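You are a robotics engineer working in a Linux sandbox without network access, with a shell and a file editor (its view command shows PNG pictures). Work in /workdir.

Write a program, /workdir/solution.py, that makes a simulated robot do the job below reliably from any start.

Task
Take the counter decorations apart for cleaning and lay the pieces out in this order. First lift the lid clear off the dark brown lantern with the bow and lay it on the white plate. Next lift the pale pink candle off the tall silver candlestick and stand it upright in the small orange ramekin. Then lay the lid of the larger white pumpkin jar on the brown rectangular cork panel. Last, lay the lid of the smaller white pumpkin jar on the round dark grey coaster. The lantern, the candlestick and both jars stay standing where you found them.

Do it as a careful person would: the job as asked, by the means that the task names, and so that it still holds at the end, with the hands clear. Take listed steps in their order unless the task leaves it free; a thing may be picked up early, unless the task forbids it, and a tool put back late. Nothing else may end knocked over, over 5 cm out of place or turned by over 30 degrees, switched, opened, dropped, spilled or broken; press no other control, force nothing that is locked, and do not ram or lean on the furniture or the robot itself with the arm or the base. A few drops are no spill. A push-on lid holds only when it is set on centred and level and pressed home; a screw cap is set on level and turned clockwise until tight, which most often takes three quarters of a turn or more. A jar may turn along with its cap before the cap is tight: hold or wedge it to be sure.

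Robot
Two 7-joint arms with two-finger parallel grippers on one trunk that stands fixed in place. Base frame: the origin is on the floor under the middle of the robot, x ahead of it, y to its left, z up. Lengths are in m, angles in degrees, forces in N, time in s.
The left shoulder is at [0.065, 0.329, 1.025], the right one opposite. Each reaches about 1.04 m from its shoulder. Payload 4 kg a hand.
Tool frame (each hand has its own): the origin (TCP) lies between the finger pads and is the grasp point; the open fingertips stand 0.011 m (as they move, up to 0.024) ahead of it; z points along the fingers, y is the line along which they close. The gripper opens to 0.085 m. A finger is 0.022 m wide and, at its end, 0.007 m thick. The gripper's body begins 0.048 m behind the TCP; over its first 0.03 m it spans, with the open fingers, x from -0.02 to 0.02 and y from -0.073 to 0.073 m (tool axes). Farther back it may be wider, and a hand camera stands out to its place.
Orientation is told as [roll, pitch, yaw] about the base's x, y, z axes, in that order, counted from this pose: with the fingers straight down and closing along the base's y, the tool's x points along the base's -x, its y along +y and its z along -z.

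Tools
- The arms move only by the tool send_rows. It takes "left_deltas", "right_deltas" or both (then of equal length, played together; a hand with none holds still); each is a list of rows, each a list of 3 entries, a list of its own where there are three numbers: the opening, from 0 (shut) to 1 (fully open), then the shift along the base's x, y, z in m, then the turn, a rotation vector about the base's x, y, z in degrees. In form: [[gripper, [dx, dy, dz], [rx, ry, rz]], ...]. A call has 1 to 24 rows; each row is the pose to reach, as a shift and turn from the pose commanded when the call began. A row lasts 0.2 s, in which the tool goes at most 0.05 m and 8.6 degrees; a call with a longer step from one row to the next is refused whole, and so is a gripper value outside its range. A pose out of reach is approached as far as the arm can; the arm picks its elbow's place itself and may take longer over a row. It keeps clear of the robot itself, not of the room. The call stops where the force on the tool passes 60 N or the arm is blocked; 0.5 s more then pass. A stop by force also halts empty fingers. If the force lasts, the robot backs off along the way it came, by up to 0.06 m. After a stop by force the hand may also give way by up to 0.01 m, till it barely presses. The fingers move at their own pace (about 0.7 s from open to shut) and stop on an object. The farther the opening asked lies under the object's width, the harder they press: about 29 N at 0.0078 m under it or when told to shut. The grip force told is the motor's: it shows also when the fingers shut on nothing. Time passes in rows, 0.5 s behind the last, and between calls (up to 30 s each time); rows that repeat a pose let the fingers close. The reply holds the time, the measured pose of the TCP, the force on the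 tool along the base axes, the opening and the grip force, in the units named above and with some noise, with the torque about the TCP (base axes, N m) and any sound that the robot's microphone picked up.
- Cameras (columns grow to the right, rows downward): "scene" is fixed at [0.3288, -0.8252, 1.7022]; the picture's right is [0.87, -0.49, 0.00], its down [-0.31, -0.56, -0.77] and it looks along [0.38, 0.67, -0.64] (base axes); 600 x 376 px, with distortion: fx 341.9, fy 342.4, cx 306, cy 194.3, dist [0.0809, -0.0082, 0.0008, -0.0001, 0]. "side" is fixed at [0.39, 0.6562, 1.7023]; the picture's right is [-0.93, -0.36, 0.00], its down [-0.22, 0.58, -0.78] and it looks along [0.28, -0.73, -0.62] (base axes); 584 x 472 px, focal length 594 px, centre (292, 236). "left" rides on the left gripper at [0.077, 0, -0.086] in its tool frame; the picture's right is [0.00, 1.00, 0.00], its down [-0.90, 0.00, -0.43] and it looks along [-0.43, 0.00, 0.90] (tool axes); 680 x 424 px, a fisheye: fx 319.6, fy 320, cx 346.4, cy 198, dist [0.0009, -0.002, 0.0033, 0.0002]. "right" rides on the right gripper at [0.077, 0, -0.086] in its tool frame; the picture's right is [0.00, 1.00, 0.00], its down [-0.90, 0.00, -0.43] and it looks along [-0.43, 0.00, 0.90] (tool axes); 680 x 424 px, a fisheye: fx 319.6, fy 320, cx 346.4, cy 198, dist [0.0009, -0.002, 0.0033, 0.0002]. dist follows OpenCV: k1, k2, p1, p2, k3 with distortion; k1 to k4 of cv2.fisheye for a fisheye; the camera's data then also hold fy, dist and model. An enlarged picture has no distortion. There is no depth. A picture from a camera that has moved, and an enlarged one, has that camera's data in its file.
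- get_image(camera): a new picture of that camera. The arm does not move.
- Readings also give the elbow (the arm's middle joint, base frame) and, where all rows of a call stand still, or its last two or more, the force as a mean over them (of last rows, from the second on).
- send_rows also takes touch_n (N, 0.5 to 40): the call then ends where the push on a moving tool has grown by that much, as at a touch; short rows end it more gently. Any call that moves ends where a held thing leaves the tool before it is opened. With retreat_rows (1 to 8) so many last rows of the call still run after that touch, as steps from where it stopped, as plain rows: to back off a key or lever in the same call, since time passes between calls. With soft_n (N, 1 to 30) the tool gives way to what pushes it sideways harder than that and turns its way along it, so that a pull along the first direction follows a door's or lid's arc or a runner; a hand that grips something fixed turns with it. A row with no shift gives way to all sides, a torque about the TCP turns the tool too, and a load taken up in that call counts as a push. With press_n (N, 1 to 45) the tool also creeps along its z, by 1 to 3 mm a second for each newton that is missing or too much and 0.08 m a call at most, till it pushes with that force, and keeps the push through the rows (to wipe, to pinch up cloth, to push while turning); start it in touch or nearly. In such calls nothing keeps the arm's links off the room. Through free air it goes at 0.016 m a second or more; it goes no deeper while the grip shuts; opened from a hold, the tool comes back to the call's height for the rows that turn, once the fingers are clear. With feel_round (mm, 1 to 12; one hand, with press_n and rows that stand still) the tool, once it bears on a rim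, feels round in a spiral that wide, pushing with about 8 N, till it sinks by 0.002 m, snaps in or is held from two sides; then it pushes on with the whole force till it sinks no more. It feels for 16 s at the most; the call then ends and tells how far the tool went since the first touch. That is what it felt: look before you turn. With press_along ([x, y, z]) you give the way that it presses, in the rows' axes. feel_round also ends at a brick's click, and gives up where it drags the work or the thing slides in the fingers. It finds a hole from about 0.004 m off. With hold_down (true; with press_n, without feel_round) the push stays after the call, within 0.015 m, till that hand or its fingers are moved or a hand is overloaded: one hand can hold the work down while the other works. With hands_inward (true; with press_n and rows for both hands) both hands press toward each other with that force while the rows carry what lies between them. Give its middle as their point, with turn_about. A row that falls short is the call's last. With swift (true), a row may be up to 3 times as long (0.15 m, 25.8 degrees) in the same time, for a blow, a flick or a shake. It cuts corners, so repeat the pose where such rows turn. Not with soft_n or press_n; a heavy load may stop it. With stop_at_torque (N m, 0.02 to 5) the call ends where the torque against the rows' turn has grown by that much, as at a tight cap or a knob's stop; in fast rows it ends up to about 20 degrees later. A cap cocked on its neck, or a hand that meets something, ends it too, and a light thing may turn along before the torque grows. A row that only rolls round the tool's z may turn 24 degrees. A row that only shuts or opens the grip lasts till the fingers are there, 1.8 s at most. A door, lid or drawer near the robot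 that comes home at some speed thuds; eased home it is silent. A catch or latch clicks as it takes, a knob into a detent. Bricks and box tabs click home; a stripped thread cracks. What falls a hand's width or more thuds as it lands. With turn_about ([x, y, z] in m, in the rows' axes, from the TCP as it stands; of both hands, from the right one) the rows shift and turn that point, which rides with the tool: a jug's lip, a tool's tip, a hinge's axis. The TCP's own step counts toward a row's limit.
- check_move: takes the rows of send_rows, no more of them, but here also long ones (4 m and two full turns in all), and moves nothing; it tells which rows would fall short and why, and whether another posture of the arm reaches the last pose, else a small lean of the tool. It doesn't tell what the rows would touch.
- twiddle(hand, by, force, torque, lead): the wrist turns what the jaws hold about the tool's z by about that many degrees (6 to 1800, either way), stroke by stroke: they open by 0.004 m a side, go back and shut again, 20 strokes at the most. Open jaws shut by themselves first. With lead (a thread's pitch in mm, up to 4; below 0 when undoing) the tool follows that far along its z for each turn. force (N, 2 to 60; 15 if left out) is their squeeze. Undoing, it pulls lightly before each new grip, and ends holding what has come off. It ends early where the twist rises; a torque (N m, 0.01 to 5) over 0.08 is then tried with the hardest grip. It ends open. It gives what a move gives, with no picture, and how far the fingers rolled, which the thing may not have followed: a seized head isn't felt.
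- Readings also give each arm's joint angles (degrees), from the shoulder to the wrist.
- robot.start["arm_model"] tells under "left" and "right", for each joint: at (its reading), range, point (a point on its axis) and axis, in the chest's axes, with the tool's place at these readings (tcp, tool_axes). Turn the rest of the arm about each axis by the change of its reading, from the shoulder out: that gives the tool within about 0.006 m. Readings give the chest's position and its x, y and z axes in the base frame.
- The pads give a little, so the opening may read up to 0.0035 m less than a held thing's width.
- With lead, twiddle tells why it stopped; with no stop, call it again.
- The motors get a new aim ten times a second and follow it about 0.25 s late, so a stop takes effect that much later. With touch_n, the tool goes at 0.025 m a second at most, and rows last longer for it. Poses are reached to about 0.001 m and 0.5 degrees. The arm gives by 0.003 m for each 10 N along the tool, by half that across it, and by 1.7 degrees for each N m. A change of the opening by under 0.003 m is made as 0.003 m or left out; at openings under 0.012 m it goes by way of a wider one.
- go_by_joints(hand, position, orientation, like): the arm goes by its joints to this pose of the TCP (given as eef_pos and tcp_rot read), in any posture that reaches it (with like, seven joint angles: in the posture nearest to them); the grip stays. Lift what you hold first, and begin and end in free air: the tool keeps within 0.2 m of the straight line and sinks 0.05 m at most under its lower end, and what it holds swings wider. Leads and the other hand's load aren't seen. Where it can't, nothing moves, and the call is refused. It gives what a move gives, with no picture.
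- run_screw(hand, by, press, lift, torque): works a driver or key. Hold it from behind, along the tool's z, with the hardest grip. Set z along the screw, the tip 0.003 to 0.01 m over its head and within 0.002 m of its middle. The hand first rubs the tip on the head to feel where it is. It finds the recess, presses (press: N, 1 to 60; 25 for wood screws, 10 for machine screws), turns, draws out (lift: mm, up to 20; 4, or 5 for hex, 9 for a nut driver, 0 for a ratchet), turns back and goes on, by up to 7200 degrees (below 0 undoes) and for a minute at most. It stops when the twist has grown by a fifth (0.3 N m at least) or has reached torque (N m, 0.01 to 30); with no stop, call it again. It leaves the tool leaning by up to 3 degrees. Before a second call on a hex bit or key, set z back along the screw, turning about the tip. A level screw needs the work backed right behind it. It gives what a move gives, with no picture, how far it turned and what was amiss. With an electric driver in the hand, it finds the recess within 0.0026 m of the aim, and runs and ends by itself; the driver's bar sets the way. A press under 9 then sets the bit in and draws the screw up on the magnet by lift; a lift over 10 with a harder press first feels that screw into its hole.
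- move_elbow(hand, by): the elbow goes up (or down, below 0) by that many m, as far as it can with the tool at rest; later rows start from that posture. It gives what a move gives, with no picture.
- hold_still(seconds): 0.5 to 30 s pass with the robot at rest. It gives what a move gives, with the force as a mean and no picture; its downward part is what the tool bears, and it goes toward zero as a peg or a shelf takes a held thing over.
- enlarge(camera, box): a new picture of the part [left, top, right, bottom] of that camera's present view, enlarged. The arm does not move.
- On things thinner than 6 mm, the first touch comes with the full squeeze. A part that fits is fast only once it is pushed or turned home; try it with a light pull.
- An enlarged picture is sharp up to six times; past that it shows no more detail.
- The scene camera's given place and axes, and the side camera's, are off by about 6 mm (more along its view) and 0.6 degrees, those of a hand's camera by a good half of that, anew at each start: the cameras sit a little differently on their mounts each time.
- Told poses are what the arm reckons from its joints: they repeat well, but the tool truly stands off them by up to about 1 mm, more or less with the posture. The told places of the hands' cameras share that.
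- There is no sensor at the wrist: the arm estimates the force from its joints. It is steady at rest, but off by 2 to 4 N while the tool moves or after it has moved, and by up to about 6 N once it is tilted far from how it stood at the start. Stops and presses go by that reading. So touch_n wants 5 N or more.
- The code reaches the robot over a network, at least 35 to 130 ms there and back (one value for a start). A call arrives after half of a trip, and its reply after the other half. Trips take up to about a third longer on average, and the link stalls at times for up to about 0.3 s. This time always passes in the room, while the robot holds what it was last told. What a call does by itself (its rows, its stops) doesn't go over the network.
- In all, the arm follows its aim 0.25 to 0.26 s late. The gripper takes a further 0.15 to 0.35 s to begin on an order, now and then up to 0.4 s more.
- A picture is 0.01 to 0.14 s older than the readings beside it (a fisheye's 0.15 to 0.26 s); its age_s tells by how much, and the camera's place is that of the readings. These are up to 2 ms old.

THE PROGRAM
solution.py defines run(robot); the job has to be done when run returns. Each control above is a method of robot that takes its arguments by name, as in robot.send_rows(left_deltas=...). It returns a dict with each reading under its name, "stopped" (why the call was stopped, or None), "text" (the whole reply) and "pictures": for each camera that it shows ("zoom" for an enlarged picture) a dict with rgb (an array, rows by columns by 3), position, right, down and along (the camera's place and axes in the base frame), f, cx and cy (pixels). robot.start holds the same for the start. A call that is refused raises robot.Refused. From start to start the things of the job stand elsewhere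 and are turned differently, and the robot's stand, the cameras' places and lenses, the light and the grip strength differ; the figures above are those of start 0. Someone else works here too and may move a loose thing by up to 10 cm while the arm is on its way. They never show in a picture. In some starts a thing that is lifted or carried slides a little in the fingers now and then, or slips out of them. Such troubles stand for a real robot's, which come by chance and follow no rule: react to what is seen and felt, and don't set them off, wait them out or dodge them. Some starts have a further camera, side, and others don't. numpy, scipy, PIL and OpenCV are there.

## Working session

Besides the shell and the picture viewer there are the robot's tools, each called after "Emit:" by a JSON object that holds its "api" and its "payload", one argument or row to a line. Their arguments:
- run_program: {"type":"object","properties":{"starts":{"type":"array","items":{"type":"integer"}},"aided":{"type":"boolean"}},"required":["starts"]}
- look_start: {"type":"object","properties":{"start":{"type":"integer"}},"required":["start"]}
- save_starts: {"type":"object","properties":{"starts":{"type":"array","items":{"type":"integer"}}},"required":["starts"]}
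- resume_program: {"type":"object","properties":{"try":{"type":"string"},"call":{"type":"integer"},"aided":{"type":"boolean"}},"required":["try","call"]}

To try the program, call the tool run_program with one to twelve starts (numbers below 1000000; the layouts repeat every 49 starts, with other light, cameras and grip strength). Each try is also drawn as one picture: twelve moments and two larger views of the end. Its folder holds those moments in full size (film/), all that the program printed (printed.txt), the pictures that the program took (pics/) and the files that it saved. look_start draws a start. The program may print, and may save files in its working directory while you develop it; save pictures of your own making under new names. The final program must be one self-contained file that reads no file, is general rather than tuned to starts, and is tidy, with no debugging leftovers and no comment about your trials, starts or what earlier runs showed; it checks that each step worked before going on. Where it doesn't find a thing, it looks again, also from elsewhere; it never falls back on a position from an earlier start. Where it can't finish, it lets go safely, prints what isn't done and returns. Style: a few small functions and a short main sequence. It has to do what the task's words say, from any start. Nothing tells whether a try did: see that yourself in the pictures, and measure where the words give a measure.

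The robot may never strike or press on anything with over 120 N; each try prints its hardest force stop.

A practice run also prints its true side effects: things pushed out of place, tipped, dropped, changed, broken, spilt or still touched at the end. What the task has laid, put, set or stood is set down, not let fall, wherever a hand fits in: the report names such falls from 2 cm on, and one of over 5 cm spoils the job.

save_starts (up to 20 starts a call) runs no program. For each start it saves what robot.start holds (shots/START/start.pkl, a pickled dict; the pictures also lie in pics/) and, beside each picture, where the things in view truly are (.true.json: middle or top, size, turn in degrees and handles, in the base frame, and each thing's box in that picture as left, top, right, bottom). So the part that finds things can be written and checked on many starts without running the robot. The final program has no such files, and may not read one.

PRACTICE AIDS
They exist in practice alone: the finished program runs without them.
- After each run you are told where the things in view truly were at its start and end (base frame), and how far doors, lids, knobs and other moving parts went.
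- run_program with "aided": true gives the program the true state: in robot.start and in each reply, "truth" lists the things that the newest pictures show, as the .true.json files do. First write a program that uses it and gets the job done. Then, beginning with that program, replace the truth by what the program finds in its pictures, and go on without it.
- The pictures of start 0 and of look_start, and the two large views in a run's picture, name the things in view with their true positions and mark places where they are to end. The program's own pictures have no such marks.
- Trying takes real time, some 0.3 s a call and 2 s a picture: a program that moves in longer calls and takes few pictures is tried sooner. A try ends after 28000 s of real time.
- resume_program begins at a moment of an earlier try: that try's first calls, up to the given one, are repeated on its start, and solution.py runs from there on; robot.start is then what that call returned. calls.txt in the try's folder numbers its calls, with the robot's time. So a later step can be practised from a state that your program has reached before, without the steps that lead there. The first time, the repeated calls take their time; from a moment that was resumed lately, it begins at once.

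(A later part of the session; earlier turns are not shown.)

```bash
cd /workdir; ls; ls dev; wc -l dev/*.py; cat dev/q_head.py dev/q_see.py
```

```text
dev
pics
runs
shots
solution.py
start0
base.py
cab.py
calib.pkl
data.py
e1.py
e2.py
e3.py
fake.py
feas.py
geo.py
kin.py
m1.png
m2.png
m3.png
mont.py
mounts.pkl
p_aid.py
p_head.py
p_job0.py
p_move.py
q_head.py
q_see.py
t1.py
t2.py
t3.py
t4.py
t5.py
t6.py
t7.py
tab.py
tab.txt
tab2.py
vis.py
   45 dev/base.py
   11 dev/cab.py
   13 dev/data.py
   52 dev/e1.py
   19 dev/e2.py
   34 dev/e3.py
   42 dev/fake.py
   49 dev/feas.py
   37 dev/geo.py
   23 dev/kin.py
   14 dev/mont.py
   63 dev/p_aid.py
   39 dev/p_head.py
  188 dev/p_job0.py
  213 dev/p_move.py
   39 dev/q_head.py
   98 dev/q_see.py
   13 dev/t1.py
   15 dev/t2.py
   12 dev/t3.py
   29 dev/t4.py
   27 dev/t5.py
   28 dev/t6.py
   34 dev/t7.py
   17 dev/tab.py
   19 dev/tab2.py
   34 dev/vis.py
 1207 total
"""Take the counter decorations apart and lay the pieces out."""
from collections import namedtuple

import cv2
import numpy as np
from scipy.spatial.distance import cdist
from scipy.spatial.transform import Rotation

UP = np.array([0.0, 0.0, 1.0])
COUNTER = 0.915
CABINET_FROM_EDGE, CABINET_UNDERSIDE, WALL_FROM_EDGE = 0.275, 1.366, 0.59

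Shape = namedtuple("Shape", "core profile colour rims ribbed", defaults=(None, (), False))
SHAPES = {
    "lantern": Shape((0.06, 0.06), [(0, 0), (0, 0.217)]),
    "bow": Shape((0.008, 0.075), [(0, 0.1), (0, 0.285)]),
    "lantern lid": Shape((0.06, 0.06), [(0, 0), (0, 0.012)]),
    "knob": Shape((0, 0), [(0.05, 0.012), (0.022, 0.038), (0.02, 0.045)], None, (0, 2)),
    "candlestick": Shape((0, 0), [(0.062, 0), (0.021, 0.04), (0.021, 0.3)], None, (0,)),
    "candle": Shape((0, 0), [(0.018, 0), (0.013, 0.05), (0.0075, 0.1)], None, (2,)),
    "large jar": Shape((0, 0), [(0.065, 0), (0.1, 0.04), (0.113, 0.09), (0.106, 0.125), (0.09, 0.155), (0.065, 0.185)], None, (), True),
    "small jar": Shape((0, 0), [(0.055, 0), (0.085, 0.035), (0.096, 0.08), (0.09, 0.112), (0.076, 0.139), (0.055, 0.165)], None, (), True),
    "large lid": Shape((0, 0), [(0.066, 0), (0.066, 0.014), (0.0112, 0.033), (0.0112, 0.06)], None, (0, 1, 3), True),
    "small lid": Shape((0, 0), [(0.057, 0), (0.057, 0.014), (0.0112, 0.033), (0.0112, 0.06)], None, (0, 1, 3), True),
    "plate": Shape((0, 0), [(0.06, 0), (0.1, 0.02)], None, (1,)),
    "ramekin": Shape((0, 0), [(0.038, 0), (0.044, 0.045)], None, (0, 1)),
    "cork panel": Shape((0.12, 0.06), [(0, 0), (0, 0.015)]),
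    "coaster": Shape((0, 0), [(0.048, 0), (0.048, 0.007)], None, (0, 1)),
    "green vase": Shape((0, 0), [(0.048, 0), (0.059, 0.03), (0.059, 0.18), (0.048, 0.21), (0.048, 0.225)], None, (0, 4)),
    "yellow vase": Shape((0, 0), [(0.04, 0), (0.058, 0.06), (0.058, 0.15), (0.036, 0.2), (0.038, 0.221)], None, (0, 4)),
    "storage jar": Shape((0, 0), [(0.049, 0), (0.049, 0.14), (0.044, 0.165)], None, (0, 2)),
    "basket": Shape((0.085, 0.125), [(0, 0), (0, 0.18)]),
}


class Trouble(Exception):
    """A step did not go as it should."""


# ---------------------------------------------------------------- seeing
# Things are found by laying their known outlines over the hand cameras' pictures.

CAMERA_AXES = np.array([[0, 1, 0], [-0.9027, 0, -0.4303], [-0.4303, 0, 0.9027]])


class View:
    """A fisheye picture, prepared for matching: its edges' directions and its colours."""

    def __init__(self, picture, offset=(0, 0, 0)):
        self.picture = picture
        self.axes = np.array([picture["right"], picture["down"], picture["along"]])
        self.eye = picture["position"] + np.asarray(offset) @ CAMERA_AXES.T @ self.axes
        tone = np.log(cv2.GaussianBlur(picture["rgb"].astype(np.float32), (0, 0), 0.9) + 20)
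        gy, gx = np.gradient(tone, axis=(0, 1))
        power = (gx * gx + gy * gy).sum(2)
        scale = 0.5 * power + cv2.GaussianBlur(power, (0, 0), 4) + 1.5e-4
        self.sharp = np.dstack([(gy * gy - gx * gx).sum(2), -2 * (gx * gy).sum(2)]) / scale[..., None]
        self.soft = 1.5 * cv2.GaussianBlur(self.sharp, (0, 0), 2)
        top = self.sample(tone, self.project(grid((0.8, self.eye[1], COUNTER), (0.3, 0.5), 0.02)[None, :, :3]))[0]
        light = top.mean(1)
        white = np.median(top[light >= np.median(light[light > 3])], axis=0) if light.max() > 3 else tone.max((0, 1))
        self.colour = ((tone - white) @ [[1 / 3, 1, 0], [1 / 3, -1, 1], [1 / 3, 0, -1]]).astype(np.float32)

    def project(self, points):
        x, y, z = np.moveaxis(((points - self.eye) @ self.axes.T).astype(np.float32), -1, 0)
        r, lens = np.hypot(x, y) + 1e-9, self.picture
        angle = np.arctan2(r, z)
        gain = angle * np.polyval(np.float32([*lens["dist"][::-1], 1]), angle * angle) / r
        return np.stack([lens["cx"] + lens["f"] * gain * x, lens["cy"] + lens["fy"] * gain * y], -1)

    @staticmethod
    def sample(image, pixels, outside=0):
        return cv2.remap(image, pixels, None, cv2.INTER_LINEAR, borderValue=(outside,) * 3)

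    def edge_fit(self, shape, places, soft=False):
        """How well the picture's edges follow a shape's outline at each place: 0 by chance, 1 at best."""
        points, tangents, shown = (box_outline if any(shape.core) else round_outline)(shape, places, self.eye)
        pixels = self.project(points)
        u, v = np.moveaxis(self.project(points + 0.002 * tangents) - pixels, -1, 0)
        a, b = np.moveaxis(self.sample(self.soft if soft else self.sharp, pixels), -1, 0)
        agreement = (a * (u * u - v * v) + b * 2 * u * v) / (u * u + v * v + 1e-9)
        return (agreement * shown).sum(1) / (shown.sum(1) + 1e-9)

    def colours(self, shape, places):
        r, z = np.array(shape.profile).T
        ring = ahead(np.arange(0, 360, 45)) * 0.6 * (np.interp(z.mean(), z, r) + min(shape.core))
        return self.sample(self.colour, self.project(places[:, None, :3] + ring + z.mean() * UP), outside=9)

    def colour_fit(self, shape, places):
        """How much of a shape's middle has the right colour at each place, from 0 to 1."""
        off = (self.colours(shape, places) - shape.colour) / (0.4, 0.13, 0.13)
        return np.exp(-0.5 * (off ** 2).sum(-1)).mean(1)


def grid(middle, reach, step):
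    x, y = np.meshgrid(*(np.arange(-r, r + step / 2, step) for r in np.broadcast_to(reach, 2)))
    return np.c_[x.ravel(), y.ravel(), np.zeros((x.size, 2))] + (*middle[:3], 0)


def box_outline(shape, places, eye):
    """Points on a box's edges at many places, their tangents, and which of them the eye can see."""
    (_, low), (_, high) = shape.profile
    half, middle, edges = np.r_[shape.core, (high - low) / 2], (low + high) / 2 * UP, []
    for along, one, two in (np.roll(np.eye(3), k, 0) for k in range(3)):
        count = int(np.clip(16 * (half @ along) / half.max(), 1, 10))
        edges += [(middle + half * (a + b + t * along), along, a, b) for a in (one, -one) for b in (two, -two)
                  for t in (2 * np.arange(count) + 1) / count - 1]
    frames = np.stack([ahead(places[:, 3]), ahead(places[:, 3] + 90), np.tile(UP, (len(places), 1))], 1)
    points, tangents, *faces = (np.array(part) @ frames for part in zip(*edges))
    points += places[:, None, :3]
    return points, tangents, np.any([((eye - points) * face).sum(-1) > 0 for face in faces], 0)


def round_outline(shape, places, eye):
    """The same for a turned shape: its sides, its ribs and its sharp rims."""
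    r, z = np.array(shape.profile).T
    to_eye = eye - places[:, :3]
    bearing, away = np.arctan2(to_eye[:, 1:2], to_eye[:, :1]), np.hypot(to_eye[:, 1:2], to_eye[:, :1])
    slopes, length = np.diff(r) / np.diff(z), np.r_[0, np.cumsum(np.hypot(np.diff(r), np.diff(z)))]
    horizon = (r[1:] + slopes * (to_eye[:, 2:] - z[1:])) / away
    spacing = max(z[-1], 2 * r.max()) / 12
    stations = np.arange(min(spacing, length[-1]) / 2, length[-1], spacing)
    parts, band = [], np.searchsorted(length, stations) - 1
    radius, height = (np.interp(stations, length, column)[:, None] for column in (r, z))
    for share in (-1, 1, -0.7, -0.4, 0.4, 0.7) if shape.ribbed else (-1, 1):
        out = ahead(np.degrees(bearing + share * np.arccos(np.clip(horizon[:, band], -1, 1))))
        shown = (horizon[:, band] < 1) & ((horizon[:, band] > -1) | (abs(share) < 1))
        parts.append((out * radius + height * UP, out * slopes[band, None] + UP, shown))
    for k in shape.rims:
        angle = np.linspace(0, 2 * np.pi, int(2 * np.pi * r[k] / spacing) + 4, endpoint=False)
        out = ahead(np.degrees(bearing + angle))
        limit = -2 + 0 * away if k == len(z) - 1 else horizon[:, max(k - 1, 0):k + 1].min(1, keepdims=True)
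        parts.append((out * r[k] + z[k] * UP, np.cross(UP, out), np.cos(angle) > limit))
    points, tangents, shown = (np.concatenate(part, 1) for part in zip(*parts))
    return points + places[:, None, :3], tangents, shown
```

```bash
cd /workdir; cat dev/p_move.py
```

```text
# ---------------------------------------------------------------- moving
# A pose is (x, y, z, heading, tilt): the fingers lean from straight down by tilt toward
# heading, close along a level line, and the hand's camera is on top.

FINGERS_DOWN = np.diag([-1.0, 1.0, -1.0])
CAMERA_IN_HAND = np.array([0.077, 0.0, -0.086])
FULL_OPENING = 0.085
HAND_BALLS = [(0, 0, z, 0.039) for z in np.arange(-0.09, -0.25, -0.03)] + [
    (0, 0, -0.275, 0.048), (0, 0, -0.309, 0.052), (-0.04, 0, -0.103, 0.022),
    (0.075, 0, -0.095, 0.021), (0.052, -0.027, -0.148, 0.023), (0.052, 0.027, -0.148, 0.023)]


def ahead(heading):
    angle = np.radians(heading)
    return np.stack([np.cos(angle), np.sin(angle), 0 * angle], -1)


def tool_axes(pose):
    forward, tilt = ahead(pose[..., 3]), np.radians(pose[..., 4:5])
    x, z = forward * np.cos(tilt) + UP * np.sin(tilt), forward * np.sin(tilt) - UP * np.cos(tilt)
    return np.stack([x, np.cross(z, x), z], -1)


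def shifted(pose, shift):
    return np.concatenate([pose[..., :3] + shift, pose[..., 3:]], -1)


def solid_distance(points, shape, place):
    """Distance of points from a thing, taken as a stack of slabs."""
    rel, forward = points - place[:3], ahead(place[3])
    flat = np.abs([rel @ forward, rel @ np.cross(UP, forward)]).T - shape.core
    out = np.linalg.norm(np.maximum(flat, 0), axis=1) + np.minimum(flat.max(1), 0)
    r, z = np.array(shape.profile).T
    side = out[:, None] - np.maximum(r[1:], r[:-1])
    over = np.maximum(z[:-1] - rel[:, 2:], rel[:, 2:] - z[1:])
    return (np.hypot(np.maximum(side, 0), np.maximum(over, 0)) + np.minimum(np.maximum(side, over), 0)).min(1)


def room_distance(points, edge, places):
    """Distance of points from the furniture and from the things on the counter."""
    depth, z = (points - edge[:3]) @ ahead(edge[3]), points[:, 2]
    blocks = [(-depth, z - COUNTER), (CABINET_FROM_EDGE - depth, CABINET_UNDERSIDE - z)]
    gap = np.min([np.hypot(np.maximum(a, 0), np.maximum(b, 0)) + np.minimum(np.maximum(a, b), 0)
                  for a, b in blocks] + [WALL_FROM_EDGE - depth], 0)
    for name, place in places.items():
        shape = SHAPES[name]
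        radius, top = np.max(shape.profile, 0) + (np.hypot(*shape.core) + 0.12, place[2] + 0.12)
        near = (z < top) & ((points[:, 0] - place[0]) ** 2 + (points[:, 1] - place[1]) ** 2 < radius ** 2)
        gap[near] = np.minimum(gap[near], solid_distance(points[near], shape, place))
    return gap


def minimise(cost, low, high, count=160, rounds=5):
    """Random search that narrows round its best samples; the box's middle is among the first."""
    rng = np.random.default_rng(0)
    low, high = np.array(low, float), np.array(high, float)
    samples = np.vstack([(low + high) / 2, rng.uniform(low, high, (2 * count, len(low)))])
    for k in range(rounds):
        best = samples[np.argsort(cost(samples))[:count // 16]]
        spread = (high - low) * 0.14 * 0.6 ** k
        samples = np.vstack([best, np.clip(rng.normal(best[rng.integers(len(best), size=count)], spread), low, high)])
    return best[0]


def polyline(corners, steps=4):
    """Poses along straight legs; corners is (..., corner, 5)."""
    at = np.linspace(0, corners.shape[-2] - 1, (corners.shape[-2] - 1) * steps + 1)
    return np.array([np.interp(at, np.arange(len(unit)), unit) for unit in np.eye(corners.shape[-2])]).T @ corners


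def arc(start, goal, bends, count):
    """Poses along cubic curves from start to goal whose two inner control points are bent aside."""
    t = np.linspace(0, 1, count + 1)[:, None]
    return start + t * (goal - start) + np.hstack([3 * t * (1 - t) ** 2, 3 * t * t * (1 - t)]) @ bends


class Arm:
    """One arm: its readings, a model of its links, and its moves."""

    def __init__(self, cell, side):
        self.cell, self.side = cell, side
        self.opening, self.load = FULL_OPENING, np.zeros((0, 4))
        start = cell.robot.start
        model, chest = start["arm_model"][side], np.array(start["chest axes"])
        self.zero, self.limits = np.radians(model["at"]), np.radians(model["range"])
        self.points = np.array(model["point"] + [model["tcp"]]) @ chest + start["chest position"]
        self.axes = np.array(model["axis"]) @ chest
        self.tool = (np.array(model["tool_axes"]) @ chest).T

    def read(self, what):
        return np.array(self.cell.readings[f"{self.side}_{what}"])

    @property
    def frame(self):
        return Rotation.from_euler("xyz", self.read("tcp_rot"), degrees=True).as_matrix() @ FINGERS_DOWN

    @property
    def pose(self):
        _, y, z = self.frame.T
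        heading = np.degrees(np.arctan2(y[0], -y[1]))
        return np.r_[self.read("eef_pos"), heading, np.degrees(np.arctan2(z @ ahead(heading), -z[2]))]

    def chain(self, joints):
        """Joint points (with the TCP last), joint axes and tool axes for many postures."""
        turn, points, axes = np.eye(3)[None], [np.tile(self.points[0], (len(joints), 1))], []
        for j, axis in enumerate(self.axes):
            turn = turn @ Rotation.from_rotvec(np.outer(joints[:, j] - self.zero[j], axis)).as_matrix()
            axes.append(turn @ axis)
            points.append(points[-1] + turn @ (self.points[j + 1] - self.points[j]))
        return np.stack(points, 1), np.stack(axes, 1), turn @ self.tool

    def track(self, joints, poses, steps):
        """Follow poses by the least motion of the joints, as the controller does."""
        wanted = tool_axes(poses)
        for k in range(steps + 1):
            points, axes, tool = self.chain(joints)
            turn = Rotation.from_matrix(wanted @ tool.transpose(0, 2, 1)).as_rotvec()
            error = np.hstack([poses[:, :3] - points[:, 7], 0.3 * turn])
            if k == steps:
                return joints, points, np.linalg.norm(error, axis=1)
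            lever = np.concatenate([np.cross(axes, points[:, 7:] - points[:, :7]), 0.3 * axes], 2)
            step = (lever @ np.linalg.solve(lever.transpose(0, 2, 1) @ lever + 2e-4 * np.eye(6), error[..., None]))[..., 0]
            joints = np.clip(joints + step / np.maximum(1, np.abs(step).max(1, keepdims=True) / 0.4), *self.limits.T)

    def balls(self, poses, points):
        """Centres and radii of balls that cover the links, the hand and its load."""
        half = self.opening / 2
        fingers = [(0, s * y, z, r) for s in (-1, 1) for y, z, r in (
            (half + 0.005, 0.012, 0.012), (half + 0.006, -0.008, 0.012), (half + 0.012, -0.032, 0.021),
            (half / 2 + 0.031, -0.058, 0.02), (0.046, -0.08, 0.02))]
        hand = np.vstack([HAND_BALLS, fingers, self.load])
        links = polyline(points[:, [1, 3, 5]], 6)[:, 3:-1]
        centres = poses[:, None, :3] + hand[:, :3] @ tool_axes(poses).transpose(0, 2, 1)
        return np.hstack([links, centres]), np.r_[np.full(links.shape[1], 0.05), hand[:, 3]]

    def risk(self, paths, skip=()):
        """For each path a cost for nearness and strain, and its least clearance (below 0 if out of reach)."""
        joints, cost, least = np.tile(np.radians(self.read("joint angles")), (len(paths), 1)), 0, 1
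        lead_in = arc(self.pose, paths[:, :1], np.zeros((2, 5)), 6)
        for poses in lead_in.transpose(1, 0, 2)[1:]:
            joints = self.track(joints, poses, 2)[0]
        for poses in paths.transpose(1, 0, 2):
            joints, points, miss = self.track(joints, poses, 3)
            centres, radii = self.balls(poses, points)
            gaps = self.cell.distance(centres, self, skip) - radii
            slack = np.minimum(joints - self.limits[:, 0], self.limits[:, 1] - joints)
            cost = cost + np.exp(-np.maximum(gaps, -0.03) / 0.008).sum(1) + np.exp(-slack / 0.08).sum(1) + miss * 1000
            least = np.minimum(least, np.where(miss < 0.004, gaps.min(1), -miss))
        return cost, least

    def choose(self, legs, low, high, skip=(), price=None):
        """Of the moves that legs makes from parameters between low and high, the safest."""
        def cost(params):
            return self.risk(polyline(legs(params)), skip)[0] + (price(params) if price else 0)
        corners = legs(minimise(cost, low, high)[None])
        least = self.risk(polyline(corners), skip)[1][0]
        DEBUG('choose', self.side, corners[0], least)
        if least < 0:
            raise Trouble("no clear way for the hand")
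        return corners[0]

    def travel(self, goal):
        """Go to a pose along a curve that keeps clear of everything known."""
        start = self.pose
        count = int(np.max(np.abs(goal - start) / (0.02, 0.02, 0.02, 5, 5))) + 6
        most = np.tile([0.25, 0.25, 0.25, 40, 8 if len(self.load) else 30], 2)

        def cost(bends):
            return self.risk(arc(start, goal, bends.reshape(-1, 2, 5), count))[0] + 0.3 * ((bends / most) ** 2).sum(1)
        bends = np.zeros(10)
        if cost(bends[None])[0] > 0.3:
            bends = minimise(cost, -most, most, count=64, rounds=7)
        path = arc(start, goal, bends.reshape(2, 5), count)
        least = self.risk(path[None])[1][0]
        DEBUG('travel', self.side, goal, least)
        if least < min(0, self.risk(path[None, :1])[1][0] - 0.002):
            raise Trouble("no clear way for the arm")
        self.follow(path)

    def follow(self, path, stride=0.03, **options):
        """Send a path as rows; tell whether the arm was stopped on the way."""
        steps = np.diff(path, axis=0)
        work = np.maximum(np.linalg.norm(steps[:, :3], axis=1) / stride, np.hypot(*steps[:, 3:].T) / 7)
        work = np.r_[0, np.cumsum(work + 1e-6)]
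        at = np.linspace(0, work[-1], int(work[-1]) + 2)[1:]
        path = np.stack([np.interp(at, work, column) for column in path.T], 1)
        for poses in np.array_split(path, (len(path) + 23) // 24):
            turns = Rotation.from_matrix(tool_axes(poses) @ self.frame.T).as_rotvec(degrees=True)
            shifts = poses[:, :3] - self.read("eef_pos")
            rows = [[self.opening / FULL_OPENING, s.tolist(), t.tolist()] for s, t in zip(shifts, turns)]
            reply = self.cell.call("send_rows", **{self.side + "_deltas": rows}, **options)
            DEBUG('rows', self.side, self.pose, poses[-1], reply)
            if reply["stopped"] and "touch_n" in options:
                return True
            if reply["stopped"] or np.linalg.norm(self.read("eef_pos") - poses[-1, :3]) > 0.008:
                raise Trouble(f"the {self.side} arm fell short: {reply['stopped']}")
        return False

    def go(self, goal, stride=0.02, **options):
        return self.follow(np.array([self.pose, goal]), stride, **options)

    def set_opening(self, opening):
        self.opening = opening
        self.cell.call("send_rows", **{self.side + "_deltas": [[opening / FULL_OPENING, [0, 0, 0], [0, 0, 0]]]})

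    def take_posture(self, pose):
        """Go by the joints to a pose in free air, with the elbow up and outward."""
        out = 1 if self.side == "right" else -1
        angles = Rotation.from_matrix(tool_axes(pose) @ FINGERS_DOWN).as_euler("xyz", degrees=True)
        self.cell.call("go_by_joints", hand=self.side, position=pose[:3].tolist(), orientation=angles.tolist(),
                       like=[45 * out, -35, 15 * out, 105, 35 * out, 55, -35 * out])
```

```bash
cd /workdir; cat dev/p_job0.py dev/p_aid.py dev/vis.py dev/data.py
```

```text
# ---------------------------------------------------------------- the job

Step = namedtuple("Step", "piece home target side seat tilts corner opening widths lean play")
STEPS = [
    Step("lantern lid", "lantern", "plate", "left", 0.012, (24, 34), (-0.002, 0.0385), 0.06, (0.036, 0.047), 0, 0.002),
    Step("candle", "candlestick", "ramekin", "right", 0.004, (76, 90), (0.0225, 0.051), 0.06, (0.014, 0.032), 10, 0.008),
    Step("large lid", "large jar", "cork panel", "right", 0.015, (55, 70), (0.011, 0.039), 0.055, (0.018, 0.028), 0, 0.01),
    Step("small lid", "small jar", "coaster", "right", 0.007, (50, 70), (0.011, 0.039), 0.055, (0.018, 0.028), 0, 0.002),
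]
REST = {"left": np.array([0.3, 0.33, 1.3, 0, 60]), "right": np.array([0.3, -0.33, 1.3, 0, 60])}
PARTS = {"lantern": ("bow", -0.068), "lantern lid": ("knob", 0)}


class Cell:
    """The robot with its newest readings, and where things are known to stand."""

    def __init__(self, robot):
        self.robot, self.readings = robot, dict(robot.start)
        self.edge, self.places = None, {}
        self.arms = {side: Arm(self, side) for side in REST}

    def call(self, control, **arguments):
        try:
            reply = getattr(self.robot, control)(**arguments)
        except self.robot.Refused as refusal:
            raise Trouble(f"{control} was refused: {refusal}") from None
        self.readings.update(reply)
        WATCH(self, control, arguments, reply)
        return reply

    def other(self, arm):
        return self.arms["left" if arm.side == "right" else "right"]

    def distance(self, points, arm, skip=()):
        """Distance of points from all that an arm could hit, its fellow included."""
        places = {name: place for name, place in self.places.items() if name not in skip}
        for name, (part, offset) in PARTS.items():
            if name in places:
                places[part] = shifted(places[name], offset * ahead(places[name][3]))
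        flat, other = points.reshape(-1, 3), self.other(arm)
        joints = other.chain(np.radians(other.read("joint angles"))[None])[0]
        fellow = cdist(flat, polyline(joints[0, [1, 3, 5, 7]], 5)).min(1) - 0.09
        return np.minimum(room_distance(flat, self.edge, places), fellow).reshape(points.shape[:-1])


def look_at(arm, point, elevations=(35, 75), ranges=(0.28, 0.5), headings=(-100, 100)):
    """Bring a hand's camera to a clear view of a point."""
    def legs(params):
        heading, elevation, distance = params.T
        pose = np.c_[np.tile(point, (len(params), 1)), heading, 104 - elevation]
        sight = tool_axes(np.c_[pose[:, :4], 90 - elevation])[..., 2]
        return shifted(pose, -distance[:, None] * sight - tool_axes(pose) @ CAMERA_IN_HAND)[:, None]

    def price(params):
        pose = legs(params)[:, 0]
        camera = pose[:, :3] + tool_axes(pose) @ CAMERA_IN_HAND
        share = np.linspace(0.2, 0.9, 12)[:, None]
        gaps = arm.cell.distance(point + share * (camera[:, None] - point), arm) + 0.0
        return np.exp(-gaps / 0.02).sum(1) + params[:, 2]
    low, high = zip(headings, elevations, ranges)
    arm.travel(arm.choose(legs, low, high, price=price)[0])


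def grip_poses(step, place, heading, tilt):
    """Poses that put the pads' lowest corner where the piece is to be gripped."""
    pose = np.stack(np.broadcast_arrays(*place[:3], heading, tilt), -1)
    return shifted(pose, step.corner[0] * ahead(heading) + step.corner[1] * UP - tool_axes(pose) @ (-0.011, 0, 0.023))


def pick(cell, step, arm):
    def legs(params):
        grip = grip_poses(step, cell.places[step.piece], *params.T)
        back = 0.07 * UP if step.tilts[1] < 45 else 0.02 * UP - 0.09 * tool_axes(grip)[..., 2]
        return np.stack([shifted(grip, back), grip, shifted(grip, 0.03 * UP)], 1)
    arm.set_opening(step.opening)
    skip = (step.piece, step.home)
    entry, grip, lifted = arm.choose(legs, (-70, step.tilts[0]), (70, step.tilts[1]), (step.piece,), lambda p: (p[:, 0] / 60) ** 2)
    arm.travel(entry)
    SHOT(cell, arm.side, 'entry ' + step.piece, step.piece)
    SYNC(cell)
    place = cell.places[step.piece]
    entry, grip2, lifted = legs(grip[None, 3:])[0]
    if np.linalg.norm(grip2 - grip) > 0.01:
        raise Trouble(f"the {step.piece} has moved")
    arm.go(grip2, 0.012)
    arm.set_opening(0)
    shape = SHAPES[step.piece]
    turn = ahead(np.arange(0, 360, 22.5))
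    outline = shape.profile[0][0] * turn + np.clip(turn * 0.085, -shape.core[0], shape.core[0])
    points = np.vstack([[0, 0, 0], outline @ [ahead(place[3]), ahead(place[3] + 90), UP]]) + place[:3]
    foot = (place[:3] - arm.read("eef_pos")) @ arm.frame
    arm.load = np.c_[(points + 0.012 * UP - arm.read("eef_pos")) @ arm.frame, np.full(len(points), 0.004)]
    del cell.places[step.piece]
    arm.go(shifted(lifted, (0.016 if step.piece == 'lantern lid' else 0) * ahead(0.)), 0.008)
    check_grip(step, arm)
    return foot, grip[4]


def check_grip(step, arm):
    if not step.widths[0] < arm.read("width") < step.widths[1]:
        raise Trouble(f"the {step.piece} is not in the fingers")


def put(cell, step, arm, foot, tilt):
    watcher = cell.other(arm)

    def legs(params):
        heading, lean, dx, dy, slope = params.T
        seat = cell.places[step.target][:3] + np.c_[dx, dy, 0 * dx + step.seat]
        pose = np.c_[seat, heading, tilt + lean]
        down = shifted(pose, -tool_axes(pose) @ foot)
        hover = shifted(down, (SHAPES[step.target].profile[-1][1] + 0.02) * UP)
        return np.stack([shifted(hover, -0.13 * tool_axes(np.c_[pose[:, :4], slope])[..., 2]), hover, down], 1)
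    play, lean = step.play, step.lean + 1e-3

    def price(p):
        return (p[:, 0] / 90) ** 2 + (p[:, 1] / lean) ** 2 + (p[:, 2:4] ** 2).sum(1) / play ** 2 + (p[:, 4] / 90) ** 2
    planned = cell.places[step.target]
    entry, hover, down = arm.choose(legs, (-90, -lean, -play, -play, 0), (90, lean, play, play, 80), (step.target,), price)
    arm.travel(entry)
    check_grip(step, arm)
    SHOT(cell, arm.side, 'carry ' + step.piece)
    look_at(watcher, planned[:3] + (step.seat + 0.03) * UP)
    SHOT(cell, watcher.side, 'watch entry ' + step.target, step.target)
    SHOT(cell, 'scene', 'watch entry ' + step.target)
    for goal in (hover, shifted(down, 0.012 * UP)):
        SYNC(cell)
        if np.linalg.norm(cell.places[step.target][:2] - planned[:2]) > 0.005:
            arm.go(entry)
            rest(watcher)
            return False
        arm.go(goal)
        check_grip(step, arm)
        if goal is hover:
            SHOT(cell, watcher.side, 'watch hover ' + step.target, step.target)
    arm.go(shifted(down, -0.012 * UP), 0.0012, touch_n=5)
    DEBUG('touch', arm.side, arm.pose - down)
    arm.set_opening(float(arm.read("width")) + 0.018)
    arm.load = arm.load[:0]
    arm.follow(np.array([arm.pose, hover, entry]), 0.015)
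    SHOT(cell, watcher.side, 'watch done ' + step.target, step.piece)
    SHOT(cell, arm.side, 'own done ' + step.target, step.piece)
    SYNC(cell)
    rest(watcher)
    return True


def rest(arm):
    if np.abs(arm.pose - REST[arm.side]).max() > 1 or np.abs(arm.pose - REST[arm.side])[:3].max() > 0.01:
        arm.travel(REST[arm.side])
        arm.take_posture(REST[arm.side])


def run(robot):
    cell = Cell(robot)
    SYNC(cell)
    for arm in cell.arms.values():
        arm.take_posture(REST[arm.side])
    for arm in cell.arms.values():
        sign = 1 if arm.side == 'left' else -1
        for pose in ([0.3, 0.52 * sign, 1.3, -12 * sign, 62], [0.3, 0.08 * sign, 1.3, 0, 62]):
            arm.go(np.array(pose), 0.045)
            SHOT(cell, arm.side, 'survey')
        arm.go(REST[arm.side], 0.045)
    SHOT(cell, 'scene', 'survey')
    for step in STEPS:
        arm = cell.arms[step.side]
        for attempt in range(3):
            try:
                SYNC(cell)
                hold = pick(cell, step, arm)
                while not put(cell, step, arm, *hold):
                    print('target moved')
                rest(arm)
                break
            except Trouble as trouble:
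                print('TROUBLE', trouble)
                AFTER(cell, step, arm)
                if 'moved' not in str(trouble):
                    if arm.read('width') > 0.005 and len(arm.load): return
                    arm.load = arm.load[:0]
                    arm.set_opening(0.05)
                    try:
                        rest(cell.other(arm)); rest(arm)
                    except Trouble as t:
                        print('TROUBLE2', t); return
                    break
    SHOT(cell, 'scene', 'end'); SHOT(cell, 'left', 'end'); SHOT(cell, 'right', 'end')


# ---- development aids
import pickle, time
from scipy.spatial.distance import cdist
np.set_printoptions(precision=4, suppress=True, linewidth=200)
NAMES = {'lantern lid': 'lantern lid', 'side plate': 'plate', 'mauve cone candle': 'candle', 'orange ramekin': 'ramekin', 'large pumpkin jar lid': 'large lid',
         'small pumpkin jar lid': 'small lid', 'blistered cork panel': 'cork panel', 'slate coaster': 'coaster', 'silver candlestick': 'candlestick',
         'brown candle lantern': 'lantern', 'large pumpkin jar': 'large jar', 'small pumpkin jar': 'small jar'}
LOG = open('log.txt', 'w', buffering=1)
_print = print
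def print(*a): _print(*a, file=LOG)
TRUE, SHOTS, STATE = {}, [], {'n': 0}
def note_truth(reply):
    for t in reply.get('truth', []):
        n = NAMES.get(t['name'])
        if n:
            TRUE[n] = np.r_[t['centre'][:2], t['foot_top_z'][0], t['yaw'] + (90 if 'lantern' in n else 0), t['tilt'], t['centre'][2]]
            if n == 'lantern': TRUE[n][:2] += 0.008 * ahead(TRUE[n][3])[:2]
def WATCH(cell, control, arguments, reply):
    STATE['n'] += 1
    old = dict(TRUE); note_truth(reply)
    held = STATE.get('held')
    for a in cell.arms.values():
        if len(a.load):
            n = ([s.piece for s in STEPS if s.piece not in cell.places] + [0])[0]
            if n in TRUE:
                rel = np.r_[(np.r_[TRUE[n][:2], TRUE[n][5]] - a.read('eef_pos')) @ a.frame]
                if held is None or np.abs(rel - held).max() > 0.0025:
                    print('  HOLD', STATE['n'], reply.get('clock'), n, rel, 'tilt', TRUE[n][4], 'w', a.read('width'), 'tcp', a.pose); STATE['held'] = rel
                old.pop(n, None)
    for n in old:
        if np.abs(old[n][:3] - TRUE[n][:3]).max() > 0.0025:
            print('  MOVED', STATE['n'], reply.get('clock'), control, n, old[n], '->', TRUE[n], 'L', cell.arms['left'].pose, 'R', cell.arms['right'].pose)
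    extra = [l for l in reply['text'].split('\n') if any(k in l for k in ('sound', 'heard', 'left the', 'thud', 'slip'))]
    if extra: print('  SOUND', STATE['n'], extra)
def SYNC(cell):
    if cell.edge is None:
        note_truth(cell.robot.start); L = TRUE['lantern lid'][:2].copy()
        cell.edge = np.r_[L[0] - 0.14, 0, COUNTER, 0]
        for n, o in {'green vase': (.342, .017), 'storage jar': (.2, .208), 'yellow vase': (.31, -.73), 'basket': (.01, -.84), 'books': (0, .56), 'large jar': (.26, -.33), 'small jar': (.23, -.545), 'lantern': (0, 0), 'candlestick': (0, .17)}.items():
            cell.places[n] = np.r_[L + o, COUNTER, 0]; TRUE.setdefault(n, np.r_[cell.places[n], 0, 0])
    carrying = any(len(a.load) for a in cell.arms.values())
    for n, t in TRUE.items():
        if n in cell.places or not carrying: cell.places[n] = t[:4].copy()
def DEBUG(kind, side, *a):
    if kind == 'rows':
        pose, want, r = a
        if r['stopped'] or np.abs(pose - want)[:3].max() > 0.002: print('  rows', STATE['n'], side, pose, want, r[side + '_joint angles'], str(r['stopped'])[:90])
    elif kind == 'choose': print(kind, STATE['n'], side, a[0][-1], 'gap %.3f' % a[1], 'cpu %.0f' % time.process_time())
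    elif kind == 'travel': print(kind, STATE['n'], side, a[0], 'gap %.3f' % a[1], 'cpu %.0f' % time.process_time())
    else: print(kind, STATE['n'], side, *a)
def keep(cell, pic, cam, tag):
    pic = dict(pic); pic['png'] = cv2.imencode('.png', pic.pop('rgb'))[1]
    SHOTS.append(dict(cam=cam, tag=tag, pic=pic, true=dict(TRUE), read={k: v for k, v in cell.readings.items() if k.startswith(('left_', 'right_'))}))
    pickle.dump(SHOTS[-1], open('shot_%02d.pkl' % len(SHOTS), 'wb'))
def SHOT(cell, cam, tag, name=None):
    pic = cell.call('get_image', camera=cam)['pictures'][cam]
    keep(cell, pic, cam, tag)
def AFTER(cell, step, arm):
    cell.call('hold_still', seconds=2)
    for cam in ('scene', 'left', 'right'): SHOT(cell, cam, 'after trouble')
    print('after', step.piece, TRUE[step.piece])
import sys; sys.path.insert(0,'/workdir/dev')
from data import *; from mont import mont
np.set_printoptions(precision=4,suppress=True,linewidth=180)
for f in ('q_head.py','p_move.py','q_see.py'): exec(open('/workdir/dev/'+f).read())
def overlay(img,view,shape,place,s=1,col=(0,255,0)):
    P,T,W=(box_outline if any(shape.core) else round_outline)(shape,np.array(place,float)[None,:4],view.eye)
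    for p,w in zip(view.project(P)[0],W[0]):
        if w: cv2.circle(img,tuple(np.round(((p+.5)*s-.5)*8).astype(int)),9,col,-1,cv2.LINE_AA,3)
PAD=Shape((0.0118,0.00275),[(0,-0.0265),(0,0.011)])
def pad_view(pic): return View(dict(pic,position=CAMERA_IN_HAND,right=CAMERA_AXES[0],down=CAMERA_AXES[1],along=CAMERA_AXES[2]))
def pad_fit(vs,off,soft=False,pad=None,y=0.0462):
    return sum(v.edge_fit(pad or PAD,np.c_[-off+(0,s*y,0),0*off[:,0]],soft) for v in vs for s in(-1,1))/2/len(vs)
def calib(pics):
    vs=[pad_view(p) for p in pics]
    o=minimise(lambda o:-pad_fit(vs,o,True),[-.01]*3,[.01]*3,count=800)
    o=minimise(lambda o:-pad_fit(vs,o),o-.002,o+.002)
    return o,pad_fit(vs,o[None])[0]
def places(shot,first):
    T={k:v[:4].copy() for k,v in shot['true'].items()}; L=first['true']['lantern lid'][:2]
    T['knob']=T['lantern lid']; return T

def allplaces(s,first):
    T=places(s,first); L=first['true']['lantern lid'][:2]
    for n,o in dict(CLUT,**{'large jar':(.26,-.33),'small jar':(.23,-.545),'lantern':(0,0),'candlestick':(0,.17),'green vase':(.35,.03),'storage jar':(.19,.205)}).items(): T[n]=np.r_[L+o,COUNTER,0]
    return T
def dataset(pat=('007_*','009_*')):
    """per run: list of (shot, offset, places)"""
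    try: C=pickle.load(open('/workdir/dev/calib.pkl','rb'))
    except Exception: C={}
    for r in runs(pat):
        S=[s for s in shots(r) if s['cam']!='scene']
        for cam in('left','right'):
            if (r,cam) not in C: C[r,cam]=calib([s['pic'] for s in S if s['cam']==cam][:2])[0]; pickle.dump(C,open('/workdir/dev/calib.pkl','wb'))
        yield r,[(s,C[r,s['cam']],allplaces(s,S[0])) for s in S]
import glob, pickle, cv2, numpy as np, re, os
CLUT={'green vase': (.342, .017), 'storage jar': (.2, .208), 'yellow vase': (.31, -.73), 'basket': (.01, -.84), 'books': (0, .56)}
def runs(pat=('007_*','009_*')):
    return [d for p in pat for d in sorted(glob.glob('/workdir/runs/'+p))]
def shots(run):
    out=[]
    for f in sorted(glob.glob(run+'/shot_*.pkl')):
        d=pickle.load(open(f,'rb')); d['pic']['rgb']=cv2.imdecode(d['pic'].pop('png'),1); d['file']=f
        for k in ('position','right','down','along','dist'):
            if k in d['pic']: d['pic'][k]=np.array(d['pic'][k],float)
        out.append(d)
    return out
def bgr(d): return d['pic']['rgb'][:,:,::-1].copy()
```

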